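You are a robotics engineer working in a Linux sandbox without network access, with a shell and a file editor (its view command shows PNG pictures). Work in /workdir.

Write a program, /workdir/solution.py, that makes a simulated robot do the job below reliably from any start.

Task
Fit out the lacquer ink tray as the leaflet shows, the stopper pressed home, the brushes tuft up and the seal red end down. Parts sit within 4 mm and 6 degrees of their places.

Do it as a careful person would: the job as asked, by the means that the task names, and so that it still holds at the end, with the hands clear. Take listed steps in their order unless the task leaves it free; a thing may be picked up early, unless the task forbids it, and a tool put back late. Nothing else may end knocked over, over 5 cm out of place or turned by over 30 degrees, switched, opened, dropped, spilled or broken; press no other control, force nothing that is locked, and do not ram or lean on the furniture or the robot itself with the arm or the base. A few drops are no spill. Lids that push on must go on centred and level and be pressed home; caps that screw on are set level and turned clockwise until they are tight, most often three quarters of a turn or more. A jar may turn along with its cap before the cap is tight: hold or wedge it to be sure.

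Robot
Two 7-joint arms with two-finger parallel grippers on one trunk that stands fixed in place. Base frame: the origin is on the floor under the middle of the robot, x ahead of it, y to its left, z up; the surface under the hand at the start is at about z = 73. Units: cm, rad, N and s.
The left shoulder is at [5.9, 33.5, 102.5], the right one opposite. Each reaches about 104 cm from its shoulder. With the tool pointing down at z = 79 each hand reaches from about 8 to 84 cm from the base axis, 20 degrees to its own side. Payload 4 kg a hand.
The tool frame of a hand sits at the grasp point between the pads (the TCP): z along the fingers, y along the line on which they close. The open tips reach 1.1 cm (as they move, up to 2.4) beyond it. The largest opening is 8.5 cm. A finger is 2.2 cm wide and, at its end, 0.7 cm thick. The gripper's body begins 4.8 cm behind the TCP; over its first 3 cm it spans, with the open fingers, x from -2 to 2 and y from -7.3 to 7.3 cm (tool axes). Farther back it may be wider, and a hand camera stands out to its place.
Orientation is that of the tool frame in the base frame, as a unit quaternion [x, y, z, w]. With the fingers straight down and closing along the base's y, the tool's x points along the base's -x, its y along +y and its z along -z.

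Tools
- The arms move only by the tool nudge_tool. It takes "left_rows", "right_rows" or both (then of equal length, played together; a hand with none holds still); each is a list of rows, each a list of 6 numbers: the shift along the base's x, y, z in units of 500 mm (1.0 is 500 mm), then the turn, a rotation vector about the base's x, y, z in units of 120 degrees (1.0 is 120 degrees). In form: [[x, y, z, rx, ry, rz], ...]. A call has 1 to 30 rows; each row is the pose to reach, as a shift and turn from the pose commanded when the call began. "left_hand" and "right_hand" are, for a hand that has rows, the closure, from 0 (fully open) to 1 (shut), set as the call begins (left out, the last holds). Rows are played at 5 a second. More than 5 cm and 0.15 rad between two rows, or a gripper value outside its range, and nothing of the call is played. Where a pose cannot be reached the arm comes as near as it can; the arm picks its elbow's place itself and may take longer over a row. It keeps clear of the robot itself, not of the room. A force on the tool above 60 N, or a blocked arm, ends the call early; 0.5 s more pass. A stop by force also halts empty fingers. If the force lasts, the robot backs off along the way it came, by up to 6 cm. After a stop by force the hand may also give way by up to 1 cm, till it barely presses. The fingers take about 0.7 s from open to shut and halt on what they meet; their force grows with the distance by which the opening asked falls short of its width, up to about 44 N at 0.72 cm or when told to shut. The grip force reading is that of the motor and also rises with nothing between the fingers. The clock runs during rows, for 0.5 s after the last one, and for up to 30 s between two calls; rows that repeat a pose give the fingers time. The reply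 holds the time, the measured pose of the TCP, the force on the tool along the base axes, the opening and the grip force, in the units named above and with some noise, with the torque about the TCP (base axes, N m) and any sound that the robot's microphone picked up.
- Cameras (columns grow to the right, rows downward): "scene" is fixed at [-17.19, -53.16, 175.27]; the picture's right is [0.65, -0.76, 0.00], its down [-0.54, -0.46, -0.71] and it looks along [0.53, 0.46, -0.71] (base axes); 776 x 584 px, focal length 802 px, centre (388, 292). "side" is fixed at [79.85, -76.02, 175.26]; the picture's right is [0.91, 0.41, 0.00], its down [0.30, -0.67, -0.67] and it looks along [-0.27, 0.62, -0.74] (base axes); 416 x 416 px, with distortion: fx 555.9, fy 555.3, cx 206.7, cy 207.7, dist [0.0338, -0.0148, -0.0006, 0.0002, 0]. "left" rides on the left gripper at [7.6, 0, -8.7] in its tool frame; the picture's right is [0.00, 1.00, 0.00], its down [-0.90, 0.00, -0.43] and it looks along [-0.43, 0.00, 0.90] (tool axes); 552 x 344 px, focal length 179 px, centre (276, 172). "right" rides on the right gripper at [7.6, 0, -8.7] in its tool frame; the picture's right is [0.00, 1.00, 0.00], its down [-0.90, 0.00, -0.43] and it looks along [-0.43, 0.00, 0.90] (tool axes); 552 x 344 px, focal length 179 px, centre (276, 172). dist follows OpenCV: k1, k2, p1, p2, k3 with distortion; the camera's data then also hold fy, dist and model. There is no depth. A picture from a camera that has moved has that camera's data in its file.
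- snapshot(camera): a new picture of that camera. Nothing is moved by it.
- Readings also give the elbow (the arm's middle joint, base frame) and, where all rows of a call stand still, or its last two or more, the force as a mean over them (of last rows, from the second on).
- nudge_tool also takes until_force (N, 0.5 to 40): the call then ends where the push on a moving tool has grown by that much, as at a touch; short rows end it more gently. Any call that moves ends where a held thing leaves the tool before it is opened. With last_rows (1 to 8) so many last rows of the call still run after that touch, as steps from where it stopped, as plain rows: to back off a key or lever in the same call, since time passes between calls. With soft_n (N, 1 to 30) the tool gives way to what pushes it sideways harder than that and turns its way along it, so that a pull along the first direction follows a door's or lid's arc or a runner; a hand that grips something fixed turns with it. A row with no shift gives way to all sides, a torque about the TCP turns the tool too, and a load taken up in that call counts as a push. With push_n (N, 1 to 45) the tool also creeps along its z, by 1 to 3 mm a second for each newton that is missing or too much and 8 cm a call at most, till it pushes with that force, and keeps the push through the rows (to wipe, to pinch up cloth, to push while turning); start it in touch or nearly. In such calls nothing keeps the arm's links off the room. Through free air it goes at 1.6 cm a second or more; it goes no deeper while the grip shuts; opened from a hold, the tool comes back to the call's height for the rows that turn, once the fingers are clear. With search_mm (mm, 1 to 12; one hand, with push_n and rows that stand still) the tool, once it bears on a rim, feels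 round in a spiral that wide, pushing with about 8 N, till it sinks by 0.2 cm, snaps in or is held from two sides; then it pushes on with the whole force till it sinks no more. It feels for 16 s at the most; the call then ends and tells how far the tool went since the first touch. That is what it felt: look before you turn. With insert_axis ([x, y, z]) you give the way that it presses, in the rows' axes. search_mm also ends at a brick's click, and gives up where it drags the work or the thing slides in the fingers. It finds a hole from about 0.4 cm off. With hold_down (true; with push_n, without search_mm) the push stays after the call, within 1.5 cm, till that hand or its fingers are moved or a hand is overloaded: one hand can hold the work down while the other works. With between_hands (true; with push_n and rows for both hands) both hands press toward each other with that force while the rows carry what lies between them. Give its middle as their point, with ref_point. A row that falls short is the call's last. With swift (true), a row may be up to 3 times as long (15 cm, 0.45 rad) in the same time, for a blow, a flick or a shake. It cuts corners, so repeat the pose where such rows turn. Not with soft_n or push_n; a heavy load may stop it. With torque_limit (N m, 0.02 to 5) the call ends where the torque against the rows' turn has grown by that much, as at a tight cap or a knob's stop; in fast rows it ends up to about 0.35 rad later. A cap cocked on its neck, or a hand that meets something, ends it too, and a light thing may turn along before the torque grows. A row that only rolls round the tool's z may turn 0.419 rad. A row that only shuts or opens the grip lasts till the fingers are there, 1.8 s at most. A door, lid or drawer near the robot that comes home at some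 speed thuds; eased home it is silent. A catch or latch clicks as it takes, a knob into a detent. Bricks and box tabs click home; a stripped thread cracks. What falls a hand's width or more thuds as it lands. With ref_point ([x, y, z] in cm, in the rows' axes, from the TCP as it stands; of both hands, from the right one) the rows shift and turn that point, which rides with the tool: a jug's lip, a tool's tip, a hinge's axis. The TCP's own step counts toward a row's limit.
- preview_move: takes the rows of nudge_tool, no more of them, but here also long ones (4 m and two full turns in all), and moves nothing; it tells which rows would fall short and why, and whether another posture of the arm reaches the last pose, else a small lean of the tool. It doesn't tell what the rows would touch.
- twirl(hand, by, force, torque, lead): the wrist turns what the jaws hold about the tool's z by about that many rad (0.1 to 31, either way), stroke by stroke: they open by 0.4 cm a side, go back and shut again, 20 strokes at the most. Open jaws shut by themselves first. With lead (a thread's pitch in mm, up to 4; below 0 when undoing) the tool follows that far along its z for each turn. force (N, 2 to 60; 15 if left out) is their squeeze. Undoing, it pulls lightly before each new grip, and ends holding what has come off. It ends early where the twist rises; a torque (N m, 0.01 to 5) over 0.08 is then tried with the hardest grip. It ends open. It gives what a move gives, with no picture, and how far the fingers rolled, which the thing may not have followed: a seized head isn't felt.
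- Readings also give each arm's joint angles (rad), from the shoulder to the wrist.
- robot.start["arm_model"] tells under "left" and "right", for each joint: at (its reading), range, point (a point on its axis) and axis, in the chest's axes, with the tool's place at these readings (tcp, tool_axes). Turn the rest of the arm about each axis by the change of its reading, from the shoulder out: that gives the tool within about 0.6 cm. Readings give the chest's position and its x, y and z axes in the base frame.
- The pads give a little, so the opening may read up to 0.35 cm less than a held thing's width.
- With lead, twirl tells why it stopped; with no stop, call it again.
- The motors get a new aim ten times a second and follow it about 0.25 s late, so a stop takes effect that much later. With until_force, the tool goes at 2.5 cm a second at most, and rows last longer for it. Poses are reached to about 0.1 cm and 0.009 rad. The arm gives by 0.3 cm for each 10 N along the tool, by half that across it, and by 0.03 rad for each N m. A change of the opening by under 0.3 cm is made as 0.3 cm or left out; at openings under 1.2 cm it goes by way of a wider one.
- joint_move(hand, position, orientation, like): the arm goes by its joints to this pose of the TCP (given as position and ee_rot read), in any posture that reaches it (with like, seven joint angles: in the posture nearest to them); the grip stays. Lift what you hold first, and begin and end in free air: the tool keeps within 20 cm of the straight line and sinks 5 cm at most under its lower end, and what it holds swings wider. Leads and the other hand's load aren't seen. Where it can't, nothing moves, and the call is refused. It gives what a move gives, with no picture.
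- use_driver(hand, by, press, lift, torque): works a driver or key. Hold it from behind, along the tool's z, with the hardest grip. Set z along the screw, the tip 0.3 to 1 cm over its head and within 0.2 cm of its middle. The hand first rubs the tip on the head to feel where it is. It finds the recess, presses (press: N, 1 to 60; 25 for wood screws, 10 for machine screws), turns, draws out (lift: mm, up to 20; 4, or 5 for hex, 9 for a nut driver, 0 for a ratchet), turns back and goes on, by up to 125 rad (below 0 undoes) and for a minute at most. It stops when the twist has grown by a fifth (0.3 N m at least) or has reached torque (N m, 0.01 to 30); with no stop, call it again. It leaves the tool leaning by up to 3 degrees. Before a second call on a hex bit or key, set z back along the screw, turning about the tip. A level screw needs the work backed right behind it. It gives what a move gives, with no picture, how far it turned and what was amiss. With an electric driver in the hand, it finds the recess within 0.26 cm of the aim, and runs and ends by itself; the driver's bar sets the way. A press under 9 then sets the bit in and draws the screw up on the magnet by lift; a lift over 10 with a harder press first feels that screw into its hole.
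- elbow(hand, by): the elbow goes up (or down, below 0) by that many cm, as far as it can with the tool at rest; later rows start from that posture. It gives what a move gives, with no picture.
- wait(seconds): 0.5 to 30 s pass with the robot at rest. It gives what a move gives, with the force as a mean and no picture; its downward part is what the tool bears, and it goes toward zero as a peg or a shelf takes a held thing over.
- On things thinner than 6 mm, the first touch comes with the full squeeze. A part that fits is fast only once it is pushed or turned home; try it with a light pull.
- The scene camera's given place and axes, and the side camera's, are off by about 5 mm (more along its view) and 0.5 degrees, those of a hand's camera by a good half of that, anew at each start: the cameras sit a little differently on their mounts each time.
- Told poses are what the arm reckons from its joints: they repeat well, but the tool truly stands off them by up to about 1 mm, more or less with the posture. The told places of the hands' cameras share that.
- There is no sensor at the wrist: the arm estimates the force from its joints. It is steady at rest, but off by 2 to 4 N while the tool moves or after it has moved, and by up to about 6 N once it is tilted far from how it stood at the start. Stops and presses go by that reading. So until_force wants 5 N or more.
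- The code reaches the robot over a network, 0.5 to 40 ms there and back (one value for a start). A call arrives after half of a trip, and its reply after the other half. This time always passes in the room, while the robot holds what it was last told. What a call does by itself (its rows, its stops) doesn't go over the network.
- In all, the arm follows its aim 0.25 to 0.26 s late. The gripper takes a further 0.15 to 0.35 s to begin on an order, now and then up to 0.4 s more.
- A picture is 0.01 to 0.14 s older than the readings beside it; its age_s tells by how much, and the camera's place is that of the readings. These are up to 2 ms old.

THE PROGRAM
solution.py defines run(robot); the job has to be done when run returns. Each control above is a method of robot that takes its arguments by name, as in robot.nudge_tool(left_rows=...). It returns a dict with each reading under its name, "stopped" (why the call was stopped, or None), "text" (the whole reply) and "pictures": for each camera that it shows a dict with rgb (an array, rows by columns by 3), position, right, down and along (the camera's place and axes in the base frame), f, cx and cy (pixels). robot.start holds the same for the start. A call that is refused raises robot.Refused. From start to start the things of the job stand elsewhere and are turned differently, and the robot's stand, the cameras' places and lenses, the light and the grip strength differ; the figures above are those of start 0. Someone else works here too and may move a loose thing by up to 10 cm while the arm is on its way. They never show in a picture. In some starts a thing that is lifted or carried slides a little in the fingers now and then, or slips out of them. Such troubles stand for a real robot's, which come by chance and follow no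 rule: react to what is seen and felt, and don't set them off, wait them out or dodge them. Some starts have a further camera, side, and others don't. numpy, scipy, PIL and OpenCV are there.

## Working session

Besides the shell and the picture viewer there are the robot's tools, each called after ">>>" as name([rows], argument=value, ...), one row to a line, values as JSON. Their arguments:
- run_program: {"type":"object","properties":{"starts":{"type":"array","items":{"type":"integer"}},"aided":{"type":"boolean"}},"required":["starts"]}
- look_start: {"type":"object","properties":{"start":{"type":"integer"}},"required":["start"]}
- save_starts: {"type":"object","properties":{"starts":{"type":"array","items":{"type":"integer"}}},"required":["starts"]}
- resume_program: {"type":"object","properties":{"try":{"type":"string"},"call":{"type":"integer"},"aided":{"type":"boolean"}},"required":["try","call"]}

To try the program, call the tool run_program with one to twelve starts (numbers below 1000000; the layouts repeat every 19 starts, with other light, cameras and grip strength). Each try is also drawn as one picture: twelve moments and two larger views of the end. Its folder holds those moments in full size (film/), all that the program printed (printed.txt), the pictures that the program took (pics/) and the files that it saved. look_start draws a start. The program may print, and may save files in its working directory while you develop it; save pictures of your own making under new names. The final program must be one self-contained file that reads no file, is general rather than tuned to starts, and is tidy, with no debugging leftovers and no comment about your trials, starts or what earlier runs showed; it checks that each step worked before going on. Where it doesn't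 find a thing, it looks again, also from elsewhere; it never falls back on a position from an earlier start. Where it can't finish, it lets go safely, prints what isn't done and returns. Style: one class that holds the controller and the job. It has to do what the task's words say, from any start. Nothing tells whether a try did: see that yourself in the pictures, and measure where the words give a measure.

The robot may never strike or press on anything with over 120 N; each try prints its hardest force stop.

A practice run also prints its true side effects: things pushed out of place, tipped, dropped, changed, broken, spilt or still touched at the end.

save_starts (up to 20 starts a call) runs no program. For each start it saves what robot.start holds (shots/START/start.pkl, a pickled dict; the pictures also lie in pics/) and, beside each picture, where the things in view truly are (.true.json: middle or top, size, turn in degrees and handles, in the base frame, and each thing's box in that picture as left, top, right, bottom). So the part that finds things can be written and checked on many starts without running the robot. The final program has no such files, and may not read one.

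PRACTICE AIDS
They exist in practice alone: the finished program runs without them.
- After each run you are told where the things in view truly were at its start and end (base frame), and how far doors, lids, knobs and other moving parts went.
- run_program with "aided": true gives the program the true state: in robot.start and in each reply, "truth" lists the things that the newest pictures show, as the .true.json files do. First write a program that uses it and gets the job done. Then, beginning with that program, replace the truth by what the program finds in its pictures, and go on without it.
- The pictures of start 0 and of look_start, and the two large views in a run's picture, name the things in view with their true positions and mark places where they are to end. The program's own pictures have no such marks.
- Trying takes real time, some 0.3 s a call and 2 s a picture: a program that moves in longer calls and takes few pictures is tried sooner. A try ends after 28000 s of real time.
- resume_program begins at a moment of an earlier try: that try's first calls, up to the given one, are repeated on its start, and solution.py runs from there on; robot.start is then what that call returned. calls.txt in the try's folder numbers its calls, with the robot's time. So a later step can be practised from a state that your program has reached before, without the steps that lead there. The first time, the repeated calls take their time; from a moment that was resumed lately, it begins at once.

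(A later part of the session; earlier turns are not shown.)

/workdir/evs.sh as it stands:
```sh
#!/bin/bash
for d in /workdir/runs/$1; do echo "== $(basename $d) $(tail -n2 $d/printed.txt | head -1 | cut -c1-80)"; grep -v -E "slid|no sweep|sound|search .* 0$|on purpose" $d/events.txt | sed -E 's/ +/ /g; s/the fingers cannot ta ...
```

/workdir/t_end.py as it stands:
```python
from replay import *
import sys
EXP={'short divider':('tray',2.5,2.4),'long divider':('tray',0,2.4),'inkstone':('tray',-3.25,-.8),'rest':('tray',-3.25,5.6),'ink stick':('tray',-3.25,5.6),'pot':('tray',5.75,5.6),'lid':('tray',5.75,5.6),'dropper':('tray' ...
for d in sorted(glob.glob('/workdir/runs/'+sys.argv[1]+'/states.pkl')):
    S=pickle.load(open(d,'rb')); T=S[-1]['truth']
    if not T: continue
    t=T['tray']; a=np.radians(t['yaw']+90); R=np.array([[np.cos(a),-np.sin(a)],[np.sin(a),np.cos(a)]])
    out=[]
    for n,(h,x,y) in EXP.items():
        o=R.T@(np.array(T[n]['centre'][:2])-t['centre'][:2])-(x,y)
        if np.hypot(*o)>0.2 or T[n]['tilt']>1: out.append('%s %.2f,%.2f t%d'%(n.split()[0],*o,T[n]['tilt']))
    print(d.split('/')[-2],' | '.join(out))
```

>>> run_program(starts=[132,133,134,135,136,137,150], aided=true)

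```text
start 132: the program ran to its end; ended at 962 s after 535 calls; force stops 0; side effects: none; picture: runs/030_start132/film.png
truly, at the start (base frame, cm): short divider middle [70.0, 2.0, 74.6], turned -90.0 degrees; long divider middle [74.0, 2.0, 74.6], turned -90.0 degrees; purple inkstone middle [45.6, 19.8, 75.1], turned 91.0 degrees; ink stick rest middle [50.2, 29.5, 75.1], turned -72.0 degrees; vermilion ink stick middle [66.8, 22.4, 75.0], turned 118.0 degrees; copper water dropper middle [67.0, 30.5, 75.6], turned -46.0 degrees; seal paste pot middle [53.1, -27.0, 75.1], turned 106.0 degrees; blue porcelain lid middle [62.2, -26.4, 75.2], turned 10.0 degrees; walnut brush stand middle [55.0, -13.0, 75.7], turned -90.0 degrees; bamboo writing brush middle [70.0, -15.0, 83.8], turned -90.0 degrees; black writing brush middle [70.0, -21.0, 83.0], turned -90.0 degrees; red writing brush middle [70.0, -27.0, 82.1], turned -90.0 degrees; green stone seal middle [45.2, -25.9, 77.0], turned 1.0 degrees; brass stopper middle [44.2, 14.6, 74.6], turned -157.0 degrees; lacquer ink tray middle [56.0, 2.0, 74.9], turned -90.0 degrees; ink kit board middle [60.0, 2.0, 75.0], turned -90.0 degrees
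truly, at the end (base frame, cm): short divider middle [58.4, 4.4, 75.2], turned -90.0 degrees; long divider middle [55.8, 4.4, 75.2], turned 0.0 degrees; purple inkstone middle [52.7, 1.2, 75.7], turned -90.0 degrees; ink stick rest middle [52.7, 7.6, 75.7], turned -91.0 degrees; vermilion ink stick middle [52.7, 7.6, 77.1], turned -91.0 degrees; copper water dropper middle [61.7, 0.8, 76.2], turned -90.0 degrees; seal paste pot middle [61.6, 7.6, 75.7], turned 2.0 degrees; blue porcelain lid middle [61.5, 7.6, 77.7], turned 40.0 degrees; walnut brush stand middle [55.9, -4.4, 76.3], turned -90.0 degrees; bamboo writing brush middle [62.2, -4.5, 84.9], turned 105.0 degrees; black writing brush middle [58.0, -4.4, 84.1], turned -60.0 degrees; red writing brush middle [53.8, -4.4, 83.2], turned -75.0 degrees; green stone seal middle [49.6, -4.4, 78.5], turned 179.0 degrees; brass stopper middle [61.7, 1.0, 78.4], turned 53.0 degrees; striped cloth middle [61.5, 51.3, 75.7], its own corners [[71.4, 56.1, 74.8], [74.6, 51.6, 74.4], [52.5, 39.5, 73.0], [51.9, 56.4, 73.0]], 29% lying open
The ink tray is fitted out.
19 events, t 962.4 cpu 181 MB 286

start 133: the program ran to its end; ended at 847 s after 472 calls; force stops 0; side effects: none; picture: runs/030_start133/film.png
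truly, at the start (base frame, cm): short divider middle [65.0, 7.0, 74.6], turned -90.0 degrees; long divider middle [69.0, 7.0, 74.6], turned -90.0 degrees; purple inkstone middle [42.8, 23.3, 75.1], turned 104.0 degrees; ink stick rest middle [54.9, 26.5, 75.1], turned -26.0 degrees; vermilion ink stick middle [68.5, 27.2, 74.6], turned -150.0 degrees; copper water dropper middle [60.9, 38.8, 75.6], turned 118.0 degrees; seal paste pot middle [47.0, -19.0, 75.1], turned 77.0 degrees; blue porcelain lid middle [71.9, -19.2, 74.9], turned -88.0 degrees; walnut brush stand middle [50.0, -8.0, 75.7], turned -90.0 degrees; bamboo writing brush middle [65.0, -10.0, 83.8], turned -90.0 degrees; black writing brush middle [65.0, -16.0, 83.0], turned -90.0 degrees; red writing brush middle [65.0, -22.0, 82.1], turned -90.0 degrees; green stone seal middle [57.2, -21.2, 77.0], turned -158.0 degrees; brass stopper middle [69.3, 38.1, 74.6], turned 3.0 degrees; lacquer ink tray middle [51.0, 7.0, 74.9], turned -90.0 degrees; ink kit board middle [55.0, 7.0, 75.0], turned -90.0 degrees
truly, at the end (base frame, cm): short divider middle [53.6, 9.3, 75.2], turned -90.0 degrees; long divider middle [51.1, 9.3, 75.2], turned 0.0 degrees; purple inkstone middle [47.8, 6.0, 75.7], turned -90.0 degrees; ink stick rest middle [47.7, 12.4, 75.7], turned -90.0 degrees; vermilion ink stick middle [47.8, 12.4, 77.1], turned -91.0 degrees; copper water dropper middle [56.8, 6.1, 76.2], turned -89.0 degrees; seal paste pot middle [57.0, 12.6, 75.7], turned 17.0 degrees; blue porcelain lid middle [56.9, 12.6, 77.7], turned -42.0 degrees; walnut brush stand middle [50.9, 0.3, 76.3], turned -90.0 degrees; bamboo writing brush middle [57.2, 0.4, 84.9], turned -60.0 degrees; black writing brush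 middle [52.9, 0.3, 84.1], turned -15.0 degrees; red writing brush middle [48.7, 0.3, 83.2], turned -45.0 degrees; green stone seal middle [44.5, 0.3, 78.5], turned 0.0 degrees; brass stopper middle [56.8, 6.3, 78.4], turned -109.0 degrees; striped cloth middle [56.5, 56.3, 75.7], its own corners [[66.4, 61.1, 74.8], [69.6, 56.6, 74.4], [47.5, 44.5, 73.0], [46.9, 61.4, 73.0]], 29% lying open
The ink tray is fitted out.
13 events, t 847.0 cpu 172 MB 294

start 134: the program ran to its end; ended at 746 s after 418 calls; force stops 0; side effects: none; picture: runs/030_start134/film.png
truly, at the start (base frame, cm): short divider middle [60.0, 2.0, 74.6], turned -90.0 degrees; long divider middle [64.0, 2.0, 74.6], turned -90.0 degrees; purple inkstone middle [42.5, 18.5, 75.1], turned -90.0 degrees; ink stick rest middle [38.4, 31.5, 75.1], turned 82.0 degrees; vermilion ink stick middle [64.6, 18.1, 74.6], turned -7.0 degrees; copper water dropper middle [57.0, 32.4, 75.6], turned 42.0 degrees; seal paste pot middle [34.9, -21.8, 75.1], turned 76.0 degrees; blue porcelain lid middle [46.3, -23.5, 75.2], turned 115.0 degrees; walnut brush stand middle [45.0, -13.0, 75.7], turned -90.0 degrees; bamboo writing brush middle [60.0, -15.0, 83.8], turned -90.0 degrees; black writing brush middle [60.0, -21.0, 83.0], turned -90.0 degrees; red writing brush middle [60.0, -27.0, 82.1], turned -90.0 degrees; green stone seal middle [60.4, -30.7, 77.0], turned 11.0 degrees; brass stopper middle [50.9, 23.8, 74.6], turned 105.0 degrees; lacquer ink tray middle [46.0, 2.0, 74.9], turned -90.0 degrees; ink kit board middle [50.0, 2.0, 75.0], turned -90.0 degrees
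truly, at the end (base frame, cm): short divider middle [48.5, 4.4, 75.2], turned -90.0 degrees; long divider middle [46.0, 4.4, 75.2], turned 0.0 degrees; purple inkstone middle [42.8, 1.2, 75.7], turned -89.0 degrees; ink stick rest middle [42.8, 7.6, 75.7], turned 89.0 degrees; vermilion ink stick middle [42.8, 7.6, 77.1], turned -90.0 degrees; copper water dropper middle [51.6, 1.0, 76.2], turned -90.0 degrees; seal paste pot middle [51.7, 7.6, 75.7], turned 121.0 degrees; blue porcelain lid middle [51.8, 7.6, 77.7], turned 130.0 degrees; walnut brush stand middle [45.9, -4.6, 76.3], turned -90.0 degrees; bamboo writing brush middle [52.2, -4.6, 84.9], turned -74.0 degrees; black writing brush middle [48.0, -4.7, 84.1], turned -15.0 degrees; red writing brush middle [43.8, -4.7, 83.2], turned 74.0 degrees; green stone seal middle [39.7, -4.6, 78.5], turned -179.0 degrees; brass stopper middle [51.6, 1.1, 78.4], turned -130.0 degrees; striped cloth middle [51.5, 51.3, 75.7], its own corners [[61.4, 56.1, 74.8], [64.6, 51.6, 74.4], [42.5, 39.5, 73.0], [41.9, 56.4, 73.0]], 29% lying open
The ink tray is fitted out.
10 events, t 746.2 cpu 161 MB 283

start 135: the program ran to its end; ended at 947 s after 538 calls; force stops 0; side effects: none; picture: runs/030_start135/film.png
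truly, at the start (base frame, cm): short divider middle [60.0, 2.0, 74.6], turned -90.0 degrees; long divider middle [57.9, 5.9, 74.6], turned -92.0 degrees; purple inkstone middle [45.9, 16.9, 75.1], turned -73.0 degrees; ink stick rest middle [41.3, 31.7, 75.1], turned 22.0 degrees; vermilion ink stick middle [61.0, 22.1, 75.0], turned 163.0 degrees; copper water dropper middle [51.5, 30.4, 75.6], turned -176.0 degrees; seal paste pot middle [46.7, -19.6, 75.1], turned -6.0 degrees; blue porcelain lid middle [40.7, -29.1, 75.2], turned -32.0 degrees; walnut brush stand middle [45.0, -13.0, 75.7], turned -90.0 degrees; bamboo writing brush middle [60.0, -15.0, 83.8], turned -90.0 degrees; black writing brush middle [60.0, -21.0, 83.0], turned -90.0 degrees; red writing brush middle [60.0, -27.0, 82.1], turned -90.0 degrees; green stone seal middle [65.6, -11.7, 77.0], turned -179.0 degrees; brass stopper middle [62.7, 32.6, 74.6], turned 105.0 degrees; lacquer ink tray middle [46.0, 2.0, 74.9], turned -90.0 degrees; ink kit board middle [50.0, 2.0, 75.0], turned -90.0 degrees
truly, at the end (base frame, cm): short divider middle [48.6, 4.3, 75.2], turned -90.0 degrees; long divider middle [46.2, 4.3, 75.2], turned 0.0 degrees; purple inkstone middle [42.9, 1.2, 75.7], turned -89.0 degrees; ink stick rest middle [43.0, 7.5, 75.7], turned -90.0 degrees; vermilion ink stick middle [43.0, 7.4, 77.1], turned -90.0 degrees; copper water dropper middle [51.7, 1.1, 76.2], turned -90.0 degrees; seal paste pot middle [51.9, 7.6, 75.7], turned -22.0 degrees; blue porcelain lid middle [51.8, 7.5, 77.7], turned -18.0 degrees; walnut brush stand middle [46.1, -4.6, 76.3], turned -90.0 degrees; bamboo writing brush middle [52.4, -4.6, 84.9], turned -75.0 degrees; black writing brush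 middle [48.2, -4.6, 84.1], turned -30.0 degrees; red writing brush middle [44.0, -4.6, 83.2], turned 75.0 degrees; green stone seal middle [39.8, -4.6, 78.5], turned 180.0 degrees; brass stopper middle [51.7, 1.2, 78.4], turned -110.0 degrees; striped cloth middle [51.5, 51.3, 75.7], its own corners [[61.4, 56.1, 74.8], [64.6, 51.6, 74.4], [42.5, 39.5, 73.0], [41.9, 56.4, 73.0]], 29% lying open
The ink tray is fitted out.
17 events, t 947.3 cpu 179 MB 294

start 136: the program ran to its end; ended at 746 s after 422 calls; force stops 0; side effects: none; picture: runs/030_start136/film.png
truly, at the start (base frame, cm): short divider middle [58.2, -6.6, 74.6], turned -81.0 degrees; long divider middle [64.0, -13.0, 74.6], turned -90.0 degrees; purple inkstone middle [42.5, 3.5, 75.1], turned -90.0 degrees; ink stick rest middle [45.4, 12.4, 75.1], turned -74.0 degrees; vermilion ink stick middle [55.0, 16.1, 74.6], turned -11.0 degrees; copper water dropper middle [67.6, 13.9, 75.3], turned 46.0 degrees; seal paste pot middle [67.1, -41.9, 74.9], turned 147.0 degrees; blue porcelain lid middle [37.0, -47.0, 74.9], turned -8.0 degrees; walnut brush stand middle [46.8, -40.9, 75.7], turned -178.0 degrees; bamboo writing brush middle [60.0, -30.0, 83.8], turned -90.0 degrees; black writing brush middle [60.0, -36.0, 83.0], turned -90.0 degrees; red writing brush middle [60.0, -42.0, 82.1], turned -90.0 degrees; green stone seal middle [55.7, -25.6, 77.0], turned -89.0 degrees; brass stopper middle [54.5, 8.2, 74.6], turned 50.0 degrees; lacquer ink tray middle [46.0, -13.0, 74.9], turned -90.0 degrees; ink kit board middle [50.0, -13.0, 75.0], turned -90.0 degrees
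truly, at the end (base frame, cm): short divider middle [48.5, -10.5, 75.2], turned -90.0 degrees; long divider middle [46.1, -10.5, 75.2], turned 0.0 degrees; purple inkstone middle [42.9, -13.8, 75.7], turned -90.0 degrees; ink stick rest middle [42.8, -7.4, 75.7], turned -89.0 degrees; vermilion ink stick middle [42.8, -7.3, 77.1], turned -89.0 degrees; copper water dropper middle [51.8, -14.1, 76.2], turned -90.0 degrees; seal paste pot middle [51.8, -7.5, 75.7], turned -98.0 degrees; blue porcelain lid middle [51.8, -7.5, 77.7], turned 82.0 degrees; walnut brush stand middle [46.0, -19.4, 76.3], turned -90.0 degrees; bamboo writing brush middle [52.3, -19.3, 84.9], turned -90.0 degrees; black writing brush middle [48.1, -19.4, 84.1], turned -60.0 degrees; red writing brush middle [43.9, -19.5, 83.2], turned 90.0 degrees; green stone seal middle [39.7, -19.5, 78.5], turned -90.0 degrees; brass stopper middle [51.8, -13.9, 78.4], turned 96.0 degrees; striped cloth middle [51.5, 36.3, 75.7], its own corners [[61.4, 41.1, 74.8], [64.6, 36.6, 74.4], [42.5, 24.5, 73.0], [41.9, 41.4, 73.0]], 29% lying open; cloth box middle [45.0, 71.5, 75.5], turned -90.0 degrees
The ink tray is fitted out.
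7 events, t 746.1 cpu 161 MB 294

start 137: the program ran to its end; ended at 739 s after 412 calls; force stops 0; side effects: none; picture: runs/030_start137/film.png
truly, at the start (base frame, cm): short divider middle [55.0, -8.0, 74.6], turned -90.0 degrees; long divider middle [60.3, -15.7, 74.6], turned 93.0 degrees; purple inkstone middle [37.5, 8.5, 75.1], turned -90.0 degrees; ink stick rest middle [35.0, 19.6, 75.1], turned -32.0 degrees; vermilion ink stick middle [54.0, 12.1, 74.9], turned -71.0 degrees; copper water dropper middle [50.4, 21.7, 75.6], turned -13.0 degrees; seal paste pot middle [47.6, -39.7, 75.1], turned 82.0 degrees; blue porcelain lid middle [37.9, -40.5, 75.2], turned -95.0 degrees; walnut brush stand middle [40.0, -23.0, 75.7], turned -90.0 degrees; bamboo writing brush middle [55.0, -25.0, 83.8], turned -90.0 degrees; black writing brush middle [55.0, -31.0, 83.0], turned -90.0 degrees; red writing brush middle [55.0, -37.0, 82.1], turned -90.0 degrees; green stone seal middle [32.6, -29.0, 77.0], turned -131.0 degrees; brass stopper middle [50.1, 4.4, 74.6], turned 145.0 degrees; ink tray leaflet middle [73.0, -7.7, 86.3], turned -91.0 degrees; ink kit board middle [45.0, -8.0, 75.0], turned -90.0 degrees
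truly, at the end (base frame, cm): short divider middle [43.5, -5.6, 75.2], turned -90.0 degrees; long divider middle [41.0, -5.6, 75.2], turned 0.0 degrees; purple inkstone middle [37.8, -8.9, 75.7], turned -89.0 degrees; ink stick rest middle [37.8, -2.4, 75.7], turned -90.0 degrees; vermilion ink stick middle [37.8, -2.4, 77.1], turned -89.0 degrees; copper water dropper middle [46.7, -9.1, 76.2], turned -90.0 degrees; seal paste pot middle [46.8, -2.5, 75.7], turned 158.0 degrees; blue porcelain lid middle [46.8, -2.5, 77.7], turned -81.0 degrees; walnut brush stand middle [41.1, -14.4, 76.3], turned -90.0 degrees; bamboo writing brush middle [47.4, -14.3, 84.9], turned -75.0 degrees; black writing brush middle [43.1, -14.4, 84.1], turned 0.0 degrees; red writing brush middle [39.0, -14.4, 83.2], turned 75.0 degrees; green stone seal middle [34.8, -14.5, 78.5], turned 0.0 degrees; brass stopper middle [46.7, -9.0, 78.4], turned -66.0 degrees; striped cloth middle [46.5, 41.3, 75.7], its own corners [[56.4, 46.1, 74.8], [59.6, 41.6, 74.4], [37.5, 29.5, 73.0], [36.9, 46.4, 73.0]], 29% lying open; cloth box middle [40.0, 76.5, 75.5], turned -90.0 degrees
The ink tray is fitted out.
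9 events, t 739.5 cpu 159 MB 291

start 150: the program ran to its end; ended at 744 s after 429 calls; force stops 0; side effects: none; picture: runs/030_start150/film.png
truly, at the start (base frame, cm): short divider middle [64.8, 3.7, 74.6], turned -73.0 degrees; long divider middle [65.3, -20.6, 74.6], turned -87.0 degrees; purple inkstone middle [42.5, 3.5, 75.1], turned -90.0 degrees; ink stick rest middle [42.5, 13.0, 75.1], turned -90.0 degrees; vermilion ink stick middle [54.4, 6.2, 75.2], turned -111.0 degrees; copper water dropper middle [54.0, 13.9, 75.6], turned -90.0 degrees; seal paste pot middle [32.8, -39.2, 74.9], turned 73.0 degrees; blue porcelain lid middle [41.4, -36.8, 75.2], turned -78.0 degrees; walnut brush stand middle [47.2, -28.4, 75.7], turned 77.0 degrees; bamboo writing brush middle [60.0, -30.0, 83.8], turned -90.0 degrees; black writing brush middle [60.0, -36.0, 83.0], turned -90.0 degrees; red writing brush middle [60.0, -42.0, 82.1], turned -90.0 degrees; green stone seal middle [45.2, -47.9, 76.1], turned -6.0 degrees; brass stopper middle [59.4, 11.2, 74.6], turned -8.0 degrees; striped cloth middle [51.5, 36.3, 75.7], its own corners [[61.4, 41.1, 74.8], [64.6, 36.6, 74.4], [42.5, 24.5, 73.0], [41.9, 41.4, 73.0]], 29% lying open; cloth box middle [45.0, 71.5, 75.5], turned -90.0 degrees
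truly, at the end (base frame, cm): short divider middle [48.6, -10.9, 75.2], turned -90.0 degrees; long divider middle [46.1, -10.9, 75.2], turned 0.0 degrees; purple inkstone middle [42.8, -14.2, 75.7], turned -90.0 degrees; ink stick rest middle [42.9, -7.7, 75.7], turned -91.0 degrees; vermilion ink stick middle [42.8, -7.7, 77.1], turned -91.0 degrees; copper water dropper middle [51.7, -14.4, 76.2], turned -89.0 degrees; seal paste pot middle [51.8, -7.7, 75.7], turned 70.0 degrees; blue porcelain lid middle [51.9, -7.8, 77.7], turned -63.0 degrees; walnut brush stand middle [46.1, -19.7, 76.3], turned -90.0 degrees; bamboo writing brush middle [52.3, -19.7, 84.9], turned -90.0 degrees; black writing brush middle [48.1, -19.7, 84.1], turned -59.0 degrees; red writing brush middle [44.0, -19.6, 83.2], turned 90.0 degrees; green stone seal middle [39.7, -19.7, 78.5], turned 0.0 degrees; brass stopper middle [51.7, -14.3, 78.4], turned 96.0 degrees; striped cloth middle [51.5, 36.3, 75.7], its own corners [[61.4, 41.1, 74.8], [64.6, 36.6, 74.4], [42.5, 24.5, 73.0], [41.9, 41.4, 73.0]], 29% lying open; cloth box middle [45.0, 71.5, 75.5], turned -90.0 degrees
The ink tray is fitted out.
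10 events, t 743.8 cpu 159 MB 295
```

```bash
cd /workdir && ./evs.sh '030*' | cut -c1-170 | head -80; ./py t_end.py '030*' | cut -c1-200; awk 'length>120' src/*.py | head; wc -l src/*.py
```

```text
== 030_start132 The ink tray is fitted out.
428 probes stopper 10|606 unseated bamboo|619 unseated bamboo|655 unseated bamboo|778 probes black 2|892 unseated lid|919 unseated dropper
== 030_start133 The ink tray is fitted out.
357 set down stopper|409 probes stopper 2|503 FAIL stand SLIP|701 unseated red|715 unseated red
== 030_start134 The ink tray is fitted out.
547 probes black 2|636 FAIL seal SLIP
== 030_start135 The ink tray is fitted out.
333 set down stopper|395 probes stopper 3|422 unseated stopper|468 unseated stopper|712 FAIL red SLIP|757 set down red|798 unseated red|803 unseated red
== 030_start136 The ink tray is fitted out.
354 set down stopper|406 probes stopper 4
== 030_start137 The ink tray is fitted out.
347 set down stopper
== 030_start150 The ink tray is fitted out.
160 probes long 2|344 set down stopper|387 probes stopper 2|534 probes bamboo 4
030_start132 dropper 0.05,-0.40 t0 | stopper 0.05,-0.20 t0
030_start133 stopper -0.05,0.20 t0 | stand -0.20,-0.10 t0 | black -0.30,-0.10 t0 | red -0.30,-0.10 t0 | seal -0.30,-0.10 t0
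030_start134 dropper -0.15,-0.20 t0 | black -0.10,-0.20 t0 | red -0.10,-0.20 t0
030_start135 ink 0.15,-0.20 t0
030_start136 dropper 0.05,-0.30 t0
030_start137 dropper -0.05,-0.30 t0 | stopper -0.05,-0.20 t0 | bamboo 0.10,0.20 t0
030_start150 dropper -0.05,-0.30 t0 | stopper -0.05,-0.20 t0 | red 0.10,0.20 t0
   302 src/a_geometry.py
   235 src/b_models.py
   157 src/c_vision.py
   380 src/d_finder.py
   120 src/e_planner.py
   912 src/f_job.py
  2106 total
```

```bash
cd /workdir && cat src/f_job.py | sed -n 1,470p
```

```text
# ------------------------------------------------------------------------------------- the job

# The leaflet's order. A name that comes again stands for a second look at that part.
STEPS = ["short divider", "long divider", "long divider", "inkstone", "rest", "pot", "dropper", "lid", "stopper",
         "dropper", "ink stick", "stand", "bamboo brush", "black brush", "red brush", "seal",
         "inkstone", "lid", "dropper", "stopper", "ink stick", "bamboo brush", "black brush", "red brush", "seal"]
HOVER, GRAZE, LOOK_GAP, PASSING_GAP, SHOVE_LEAD = 3.0, 0.16, 5.0, 2.6, 1.3
SAFE_HEIGHT, TURNING_PLACE = 104.0, np.array([50.0, 25.0, 138.0])
PRESS_FORCE, SIDEWAYS_GIVE, SEARCH_TRIALS, STOUT = 48.0, 0.012, 28, 6.0
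PROBES = [(0.0, 0.0), (0.001, 0.0), (-0.1, 0.0), (0.1, 0.0), (0.0, 0.1), (0.0, -0.1), (-0.2, 0.0), (0.2, 0.0),
          (-0.3, 0.0), (0.3, 0.0), (-0.42, 0.0), (0.42, 0.0)]


class InkTrayJob:
    """Drives the robot, keeps track of where everything is, and works through the leaflet.

    A step that goes wrong raises RuntimeError; the hand then lets go safely and the step begins anew.
    """

    def __init__(self, robot):
        self.robot, self.reading = robot, robot.start
        self.parts = kit()
        self.cameras = {hand: inverse(self.tool(hand)) @ view_of(robot.start["pictures"][hand]).pose for hand in SIDE}
        self.board_colours = {hand: np.array(BOARD_COLOUR) for hand in SIDE}
        self.views, self.survey_views, self.count = [], [], 0
        self.poses, self.since, self.missing, self.staged, self.done = {}, {}, set(), set(), set()
        self.board, self.fixed = None, [box((-50.0, 150.0), (-100.0, 100.0), (0.0, TABLE_HEIGHT + BOARD), "board")]
        self.ground = self.base = relief_of(self.fixed)
        self.hand, self.handicaps = "right", dict.fromkeys(SIDE, 0.0)
        self.held = self.width = self.grasp = self.hold = self.plumb = None

    # ---- moving

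    def tool(self, hand=None):
        hand = hand or self.hand
        pose = shift(*self.reading[f"{hand}_position"])
        pose[:3, :3] = Rotation.from_quat(self.reading[f"{hand}_ee_rot"]).as_matrix()
        return pose

    def at(self, pose, distance, rotation):
        """Whether the tool is within this distance and rotation of a pose."""
        return (abs(difference(self.tool(), pose)) < np.repeat([distance, rotation], 3)).all()

    def gap(self, hand=None):
        return self.reading[f"{hand or self.hand}_finger_gap"]

    def force(self):
        return np.array(self.reading[f"{self.hand}_force"])

    def command(self, control, **arguments):
        """Calls a control of the robot and makes sure that a held part is still there."""
        try:
            self.reading = getattr(self.robot, control)(**arguments)
        except self.robot.Refused as refusal:
            raise RuntimeError(f"the robot refused a move: {refusal}") from refusal
        if self.held:
            self.put(self.held, self.tool() @ self.hold)
            if self.gap() < self.width - 0.35 or "left the tool" in (self.reading["stopped"] or ""):
                self.missing.add(self.held)
                self.held = None
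                raise RuntimeError("it slipped from the fingers")

    def play(self, poses, gap=None, **options):
        """Takes the working hand through these poses. Returns whether something stopped it."""
        if gap is not None:
            options[f"{self.hand}_hand"] = float(np.clip(1 - gap / FULL_GAP, 0, 1))
        origin = self.tool()
        while len(poses):
            steps = np.array([difference(origin, pose) for pose in poses[:30]])
            count = int(np.cumprod(np.linalg.norm(steps[:, 3:], axis=1) < 2.8).sum())
            self.command("nudge_tool", **{f"{self.hand}_rows": (steps[:count] / ROW_UNITS).tolist()}, **options)
            if self.reading["stopped"]:
                return True
            origin, poses = poses[count - 1], poses[count:]
        return False

    def glide(self, goal, pace=1.5, **options):
        """Moves the tool straight to a pose. Returns whether something stopped it."""
        return self.play(paced(straight(self.tool(), goal), pace), **options)

    def trim(self, goal, slack):
        """Moves the tool to a nearby pose, until its tips or the foot of its load are within about the slack."""
        points = gripper_points(round(self.gap(), 1))[0]
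        if self.held:
            corners = self.parts[self.held].corners
            points = carry(self.hold, corners[corners[:, 2] < 0.2])
        for allowed in slack * np.linspace(0.7, 1.4, 8):
            errors = (carry(self.tool(), points) - carry(goal, points)) * (1.0, 1.0, 0.3)
            if np.linalg.norm(errors, axis=1).max() < allowed or self.glide(goal, until_force=9.0):
                break

    def grip(self, gap):
        self.play([self.tool()] * 2, gap)

    def sweep_to(self, goal, gap=None):
        """Takes the tool straight up, across above all things, and straight down. Returns whether it got there."""
        start, joints = self.tool(), np.array(self.reading[f"{self.hand}_joint angles"])
        routes, relief = [], widened(self.relief(), 1.8)
        for poses, righted, detour in sweeps(start, goal, np.array([45.0, 20.0 * SIDE[self.hand], 0.0])):
            poses[:, 2, 3] = self.safe_heights(relief, poses, max(self.gap(), gap or 0))
            angles, cost = postures(self.hand, poses[np.r_[0:400:14, -1]])
            if abs(np.diff(angles, axis=0)).max() < 0.9 and abs(angles[0, 6] - joints[6]) < 2.0:
                routes.append((cost[1:-1].max() + detour + righted * (3.0 if self.held else 0.3), poses))
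        cost, poses = min(routes, key=lambda route: route[0], default=(np.inf, None))
        if cost == np.inf:
            return False
        pace = 3.5 if self.held else 4.5
        if start[2, 3] < poses[0, 2, 3] - 0.3:
            self.glide(poses[0], pace)
            poses = np.vstack([straight(self.tool(), poses[14]), poses[15:]])
        rows = paced(poses, pace)
        if goal[2, 3] < poses[-1, 2, 3] - 0.3:
            rows += [poses[-1], *paced(straight(poses[-1], goal), 2.5)]
        self.play(rows[:-1] + [goal], gap)
        return self.at(goal, 0.5, 0.04)

    def travel(self, goal, gap=None):
        """Brings the tool to a pose. Where rows do not lead there, the arm's joints first turn it high up."""
        if self.sweep_to(goal, gap):
            return
        wrist = TURNING_PLACE * (1.0, SIDE[self.hand], 1.0)
        before, after = (shift(*wrist) @ shift(*WRIST * pose[:3, 2] - pose[:3, 3]) @ pose
                         for pose in (self.tool(), goal))
        if not self.sweep_to(before):
            self.glide(shift(z=max(SAFE_HEIGHT - self.tool()[2, 3], 0.0)) @ self.tool(), 3.5)
        self.command("joint_move", hand=self.hand, position=after[:3, 3].tolist(),
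                     orientation=Rotation.from_matrix(after[:3, :3]).as_quat().tolist(),
                     like=postures(self.hand, after)[0].tolist())
        if not self.sweep_to(goal, gap):
            self.handicaps[self.hand] += 1.5
            raise RuntimeError("the arm does not get there")

    def safe_heights(self, relief, poses, gap):
        """The heights at which the tool, open by up to the gap, and its load can pass: rising early, sinking late."""
        points = np.vstack([each for opening in (0.0, gap / 2, gap) for each in gripper_points(round(opening, 1))[1:]])
        if self.held:
            points = np.vstack([points, carry(self.hold, self.parts[self.held].edges.points[::3])])
        some = np.r_[0:len(poses):6, len(poses) - 1]
        needed = poses[some, 2, 3] - headroom(relief, carry(np.float32(poses[some]), points)) + 1.2
        way = np.r_[0, np.linalg.norm(np.diff(poses[:, :2, 3], axis=0), axis=1).cumsum()]
        ramps = needed - 0.6 * np.maximum(abs(way[:, None] - way[some]) - 6.0, 0)
        return np.maximum(ramps.max(1), poses[:, 2, 3])

    def use(self, hand):
        """Makes this hand the working one, with the other out of its way."""
        if hand != self.hand:
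            self.park()
            self.hand = hand

    def park(self):
        self.visit(upright(50.0, 46.0 * SIDE[self.hand], 100.0), spread=180)

    def visit(self, goal, gap=None, spread=30):
        """Travels to a pose, turned by up to the spread or leaning forward where that suits the arm."""
        turns = np.array([(yaw, lean) for yaw in range(-spread, spread + 1, 10) for lean in (0, 10, 20, 30)])
        goals = stepped(goal, [difference(np.eye(4), turn("y", -lean) @ turn("z", yaw)) for yaw, lean in turns])
        self.travel(goals[(self.discomfort(self.hand, goals) + ((turns / (spread, 30)) ** 2).sum(1) / 2).argmin()], gap)

    def discomfort(self, hand, tools):
        """How awkward each pose of the tool is for this arm, coming from where it stands."""
        lean = np.degrees(np.arccos(np.clip(-tools[..., 2, 2], -1, 1)))
        wrists = tools[..., :3, 3] - WRIST * tools[..., :3, 2]
        usable = ((lean < MAX_LEAN) & (np.minimum(tools[..., 1, 3] * SIDE[hand], wrists[..., 1] * SIDE[hand]) > -22)
                  & (np.hypot(wrists[..., 0], wrists[..., 1]) > 26))
        result = np.full(lean.shape, np.inf)
        if usable.any():
            angles, cost = postures(hand, tools[usable])
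            travel = 0.1 * abs(angles[:, 6] - self.reading[f"{hand}_joint angles"][6]) + 0.4 * (hand != self.hand)
            result[usable] = cost + travel + 0.5 * (lean[usable] / 45) ** 2 + self.handicaps[hand]
        return result

    def choose(self, tools, cost):
        """The best of these poses of the tool for either hand; that hand becomes the working one."""
        above = shift(z=12.0) @ tools
        costs = np.array([cost + self.discomfort(hand, tools) + 2 * np.isinf(self.discomfort(hand, above))
                          for hand in SIDE])
        if costs.min() == np.inf:
            raise RuntimeError("no hand gets near it")
        hand, index = np.unravel_index(costs.argmin(), costs.shape)
        self.use(list(SIDE)[hand])
        return tools[index]

    # ---- knowing what is where

    def look(self, hand=None):
        """Takes a picture with a hand's camera, by default that of the working hand."""
        hand = hand or self.hand
        view = view_of(self.robot.snapshot(camera=hand)["pictures"][hand])
        view.hand, view.gap, view.tool, view.number = hand, self.gap(hand), self.tool(hand), self.count
        view.pose = view.tool @ self.cameras[hand]
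        self.count += 1
        if self.held:
            self.since[self.held] = view.number
        else:
            self.views = self.views[-9:] + [view]
        return view

    def lay_board(self, pose):
        """Notes the board's pose, and the heights of all that is fixed."""
        self.board, self.fixed = pose, placed(pose, ground_solids() + fixture_solids())
        self.ground = relief_of(self.fixed + placed(pose, [CLUTTER]))
        self.base = relief_of(placed(pose, ground_solids() + [RACK_BASE]))

    def riders(self, name):
        """All that is seated in a thing, directly or not."""
        seated = [other for other in self.done if self.parts[other].host == name]
        return seated + [rider for other in seated for rider in self.riders(other)]

    def put(self, name, pose):
        """Notes a thing's pose; what is seated in it goes along."""
        for rider in self.riders(name):
            self.poses[rider] = pose @ inverse(self.poses[name]) @ self.poses[rider]
        self.poses[name] = pose

    def model(self, name):
        """What a thing looks like; one that has gone missing has taken along what is seated in it."""
        part = self.parts[name]
        solids = [solid for rider in self.riders(name)
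                  for solid in placed(inverse(self.poses[name]) @ self.poses[rider], self.parts[rider].solids)]
        if name not in self.missing or not solids:
            return part
        return SimpleNamespace(**{**vars(part), **vars(model_of(part.solids + solids, 0.7))})

    def relief(self, without=None):
        """The heights of everything but what is held, and one more thing."""
        omitted = {other for name in (without, self.held) if name for other in (name, *self.riders(name))}
        return relief_of([solid for name, pose in self.poses.items() if name not in omitted
                          for solid in placed(pose, self.parts[name].solids)], self.ground)

    def floors(self, name):
        """The lowest and the highest surface on which the thing might lie."""
        part = self.parts[name]
        if name == "tray":
            return self.base, self.base
        solids = placed(self.poses["tray"], self.parts["tray"].solids[:1]) + ([] if "brush" in name else self.fixed)
        if part.host in self.done:
            solids += placed(self.seat(name), [block(*part.size[:2] + 0.8, (-1.0, 0.0), "other")])
        return widened(relief_of(solids, self.base), -0.3), widened(self.relief(without=name), 0.2)

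    def sights(self, name, views):
        """What these views tell about one thing, with all others drawn where they are known to be."""
        sights, model = [], self.model(name)
        lost = self.missing.difference(self.riders(name))
        omitted = {name}.union(lost, *map(self.riders, lost))
        for view in views:
            gripper = gripper_solids(view.gap)[:9] + ([FINGER_SHADE] if view.gap < 1.25 else [])
            scene = {"gripper": (view.tool, gripper), len(self.fixed): (np.eye(4), self.fixed)}
            scene.update({other: (pose, self.parts[other].solids) for other, pose in self.poses.items()
                          if other not in omitted and self.since[other] <= view.number})
            for key, (pose, solids) in scene.items():
                relative = inverse(view.pose) @ pose
                if key not in view.layers or (abs(view.layers[key][0] - relative) > (0.003, 0.003, 0.003, 0.08)).any():
                    view.layers[key] = relative, render(view, placed(pose, solids))
            sights.append(sight_of(view, [view.layers[key][1] for key in scene], model, self.board_colours[view.hand]))
        return sights

    def recent(self, name):
        """The views taken since the thing last moved, the newest last."""
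        views = {view.number: view for view in self.survey_views + self.views}
        return [views[number] for number in sorted(views) if number >= self.since.get(name, 0)]

    def find(self, name, views, area, count=10):
        """Searches an area in these views for a thing. Returns its likeliest pose and the support for that."""
        part, sights, floors = self.model(name), self.sights(name, views), self.floors(name)
        grounds, trials = [floors[0]], []
        if name in self.missing and self.done:
            grounds.append(plain(self.board[2, 3] + CONTENTS))
        for ground, attitude in itertools.product(grounds, part.attitudes):
            spin = len(part.symmetries) > 4 and abs(attitude[2, 2]) > 0.9
            yaws = [0] if spin else np.arange(0, 360, 6 if part.size.max() > 12 else 12)
            yaws = np.arange(-132, -45, 6) if name == "tray" else yaws
            trials += seeds(sights, part, [turn("z", yaw) @ laid(part, attitude) for yaw in yaws], ground, area,
                            count // 2 if trials else count)

        def promise(pose):
            totals = judge(clearest(sights, part, pose, 4), part, pose)
            usual = abs(abs(pose[2, 2]) - abs(part.attitudes[0][2, 2])) < 0.1
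            level = np.allclose(levelled(part, pose), pose, atol=0.01)
            return merit(totals) / (totals[1] + totals[3] + 20) ** 0.75 * (0.7 + 0.15 * usual + 0.15 * level)

        trials = [polish(clearest(sights, part, pose, 2), part, pose, leeway(part, 0.7), floors, True, 3)
                  for pose in trials]
        best = max((settle(clearest(sights, part, pose, 4), part, pose, 0.4, floors)
                    for pose in sorted(trials, key=promise)[-(count + 2) // 3:]), key=promise)
        return best, judge(clearest(sights, part, best, 4), part, best)

    def overlook(self, hand, yaw=0.0):
        """Looks down on this hand's half of the board from four places."""
        self.use(hand)
        views = []
        for outward, ahead in ((28, 0), (28, 15), (12, 15), (10, 0)):
            self.visit(self.board @ upright(-SIDE[hand] * outward, ahead, 24.0, 90 + yaw), FULL_GAP)
            views.append(self.look())
        return views

    def find_tray(self):
        """Finds the tray from where the hands stand, or else from further places."""
        views, places = [self.look(hand) for hand in SIDE], [(45.0, -12.0), (65.0, -5.0), (55.0, -30.0)]
        while True:
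            pose, totals = self.find("tray", views, ((25, 85), (-35, 35)))
            if quality(totals) > SEEN:
                return flat(pose, TABLE_HEIGHT + BOARD)
            if not places:
                raise RuntimeError("the tray is not to be seen")
            self.use("left")
            self.use("right")
            self.visit(upright(*places.pop(0), 102.0))
            views.append(self.look())

    def correct_camera(self, views):
        """Learns the working camera's true place and its colours from these views of the board."""
        self.cameras[self.hand] = calibrate(views, self.cameras[self.hand])
        for view in views:
            view.pose = view.tool @ self.cameras[self.hand]
        self.board_colours[self.hand] = PIXEL_STEP * np.median(np.vstack(
            [sight.view.colours[::2, ::2][sight.expected == 1] for sight in self.sights("tray", views)]), 0)
        for view in views:
            view.light = view.best = None

    def discover(self, names):
        """Finds these parts in turn in the survey's views. Returns how much of the pictures they explain together."""
        self.poses = {name: pose for name, pose in self.poses.items() if name not in names}
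        self.missing.difference_update(names)
        explained = 0.0
        for name in names:
            self.poses[name], totals = self.find(name, self.survey_views, self.board_area())
            self.since[name], explained = 0, explained + merit(totals)
            if quality(totals) < GLIMPSED:
                self.missing.add(name)
        return explained

    def survey(self):
        """Finds the tray, corrects both cameras, and finds all the parts. One divider can pass for the other."""
        self.poses["tray"], self.since["tray"] = self.find_tray(), 0
        self.lay_board(self.poses["tray"])
        for hand in SIDE:
            views = self.overlook(hand)
            self.visit(self.board @ upright(0.0, -3.0, 12.0, 90 + 170 * SIDE[hand]))
            views.append(self.look())
            self.correct_camera(views)
            self.survey_views += views
        pose = settle(self.sights("tray", self.survey_views), self.parts["tray"], self.board, 0.5, self.floors("tray"))
        self.poses["tray"] = flat(pose, self.board[2, 3])
        self.lay_board(self.poses["tray"])
        self.discover(list(self.parts)[1:])
        self.discover(max(itertools.permutations(("short divider", "long divider")), key=self.discover))
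        for name in sorted(self.missing):
            self.locate(name)

    def board_area(self):
        return around(carry(self.board, np.array([2.5, 4.0, 0.0])), 22.0, 38.0)

    def peek(self, name, earlier=(), wide=False):
        """Looks at a thing, or widely at the ground round it, from a telling side unlike the earlier views."""
        part, pose, relief = self.parts[name], self.poses[name], self.relief(without=name)
        if wide:
            pose = shift(z=self.board[2, 3] - carry(pose, part.middle)[2]) @ pose
        target, aspects = carry(pose, part.middle), pose[:3, :3] @ part.aspects.T
        options = [(yaw, rise, lean, stretch) for yaw in range(0, 360, 15) for rise in (25, 40, 55, 70)
                   for lean in (0, 20, 40) if -30 < 65 - rise - lean < 16 for stretch in (1.0, 1.25, 1.6, 2.0, 2.6)]
        tools = np.array([upright(0, 0, 0, yaw, lean) for yaw, _, lean, _ in options])
        ways = np.array([-(turn("z", yaw) @ turn("y", rise))[:3, 0] for yaw, rise, _, _ in options])
        stretches = np.array(options)[:, 3]
        eyes = ways * stretches[:, None] * (22.0 if wide else max(9.0, 0.75 * part.size.max()))
        tools[:, :3, 3] = target + eyes - carry(tools, self.cameras["left"][:3, 3])
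        cost = 3 * np.log(stretches) - (4 * ways[:, 2] if wide else 3 * (ways @ aspects).max(1))
        local = carry(inverse(tools @ self.cameras["left"]) @ pose, part.edges.points[::7])
        cost += 8 * ((abs(local[..., :2] / local[..., 2:] - (0.0, -0.3)) > (1.3, 0.6)).any(-1)).mean(-1)
        cost += sum(2 * (ways @ unit(view.pose[:3, 3] - target)) ** 6 for view in earlier)
        cost += 4 * (headroom(widened(relief, 0.3), target + np.linspace(0.1, 1, 30)[:, None] * eyes[:, None]) < 0)
        points = carry(np.float32(tools), np.vstack(gripper_points(LOOK_GAP)[1:]))
        cost[headroom(widened(self.relief(), 1.5), points) < (6.0 if wide else 1.5)] = np.inf
        self.travel(self.choose(tools, cost), LOOK_GAP)
        return self.look()

    def nearest(self, name, count):
        """The sights of the newest view and of the nearest other ones that were taken since a thing last moved."""
        *older, newest = self.recent(name)
        middle = carry(self.poses[name], self.parts[name].middle)
        older = [view for view in older if angle(middle - view.pose[:3, 3], view.pose[:3, 2]) < 42]
        older.sort(key=lambda view: np.linalg.norm(middle - view.pose[:3, 3]))
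        return self.sights(name, [newest, *older[:count - 1]])

    def track(self, name):
        """Fits a thing anew with the newest view. Returns whether that shows it, at its place or moved from it."""
        part, pose, floors, sights = self.parts[name], self.poses[name], self.floors(name), self.nearest(name, 3)
        found, _ = self.find(name, [sights[0].view], around(carry(pose, part.middle), 11.0, 11.0), 3)
        guesses = [pose, found] if 0.4 < apart(part, pose, found) < 1.5 else [pose]
        if part.size.max() < 3.0:
            spot = shift(*carry(pose, part.middle)[:2], pose[2, 3])
            guesses += [spot @ turn("z", yaw) @ laid(part, part.attitudes[0]) for yaw in range(0, 360, 45)]
            guesses += [spot @ laid(part, attitude) for attitude in part.attitudes[1:]]
        guesses = [polish(sights, part, each, leeway(part, 0.3), floors, True, 4) for each in guesses]
        pose = settle(sights, part, fittest(sights, part, guesses), 0.3, floors)
        seen = fittest(sights[:1], part, [settle(sights[:1], part, pose, 0.5, floors), found])
        nudged = align(sights[:1], part, pose, springs([0.1] * 3 + [0.5] * 3))
        joint, alone = (judge(sights[:1], part, each) for each in (nudged, seen))
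        if not (borne_out(joint) or borne_out(alone)):
            return False
        if (quality(alone) > quality(joint) + 0.15 or not borne_out(joint)) and apart(part, pose, seen) > 0.3:
            pose, self.since[name] = seen, sights[0].view.number
        twins = (pose @ np.array([np.eye(4), *part.twins])[:, None] @ part.symmetries).reshape(-1, 4, 4)
        self.put(name, twins[(twins * self.poses[name])[:, :3, :3].sum((1, 2)).argmax()])
        return True

    def search(self, name, earlier_searches):
        """Looks for a missing thing: at first round its last place, then all over the board from changing sides."""
        self.since[name] = max(self.since[name], self.count - 1)
        if not earlier_searches:
            self.peek(name, [self.peek(name, wide=True)], wide=True)
            area = around(carry(self.poses[name], self.parts[name].middle), 14.0, 14.0)
            pose, totals = self.find(name, self.recent(name), area, SEARCH_TRIALS)
        if earlier_searches or quality(totals) < SEEN:
            for hand in SIDE:
                self.overlook(hand, (0.0, 60.0, -60.0)[earlier_searches % 3])
            pose, totals = self.find(name, self.recent(name), self.board_area(), SEARCH_TRIALS)
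        if quality(totals) > GLIMPSED:
            self.put(name, pose)
            self.missing.discard(name)

    def resolve(self, name, trust=0.0):
        """Chooses among a thing's pose and its twins. Returns whether the choice is clear."""
        pose, clear = likeliest(self.nearest(name, 3), self.parts[name], self.poses[name], trust)
        self.put(name, pose)
        return clear

    def locate(self, name):
        """Looks at a thing from close by, from several sides if need be, until its pose is beyond doubt."""
        views, searches = [], 0
        while name not in self.missing or searches < 3:
            if name in self.missing:
                self.search(name, searches)
                views, searches = [], searches + 1
                continue
            views.append(self.peek(name, views or self.views[-1:]))
            if not self.track(name):
                self.missing.add(name)
            elif self.resolve(name, CLEAR * self.near_seat(name)) or len(views) == 3:
                return
        raise RuntimeError(f"the {name} is not to be found")

    # ---- planning

    def seat(self, name):
        return self.poses[self.parts[name].host] @ self.parts[name].seat

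    def transfer(self, name, source, target, allowance=GRAZE, skew=np.eye(4)):
        """The best way to take a part at one pose and let go of it at another, or up to the allowance above.

        With a skew the fingers come turned, to reach further or to find room, and the part follows as they shut.
        """
        part, relief = self.parts[name], self.relief(without=name)
        frames = [squared(part, pose) @ part.symmetries for pose in (source, target)]
        sites = [site_of(relief, placed(pose, part.solids)) for pose in (source, target)]
        best, allowances = None, (GRAZE, allowance)
        for pinch, hand in itertools.product(part.pinches, SIDE):
            grasps, own = grasps_of(part, pinch)
            pads = shift(z=fingertip(pinch.width) - 0.7)
            skews = pads @ skew @ inverse(pads), np.eye(4)
            ends = [self.discomfort(hand, poses @ grasps[:, grasps.shape[1] // 2, None] @ each)
                    for poses, each in zip(frames, skews)]
            turns, places = np.nonzero(np.isfinite(own + sum(table.min(1) for table in ends)[:, None]))
            grasps, own, ends = grasps[turns, places], own[turns, places], [table[turns] for table in ends]
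            for table, poses, each, site, drop in zip(ends, frames, skews, sites, allowances):
                tips = carry(np.float32(grasps @ each), gripper_points(pinch.width)[0]).reshape(-1, 3)
                room = headroom(site.shut, carry(np.float32(poses), tips).reshape(len(poses), len(own), 16, 3))
                table[room.T < 0.12 - drop] = np.inf
```

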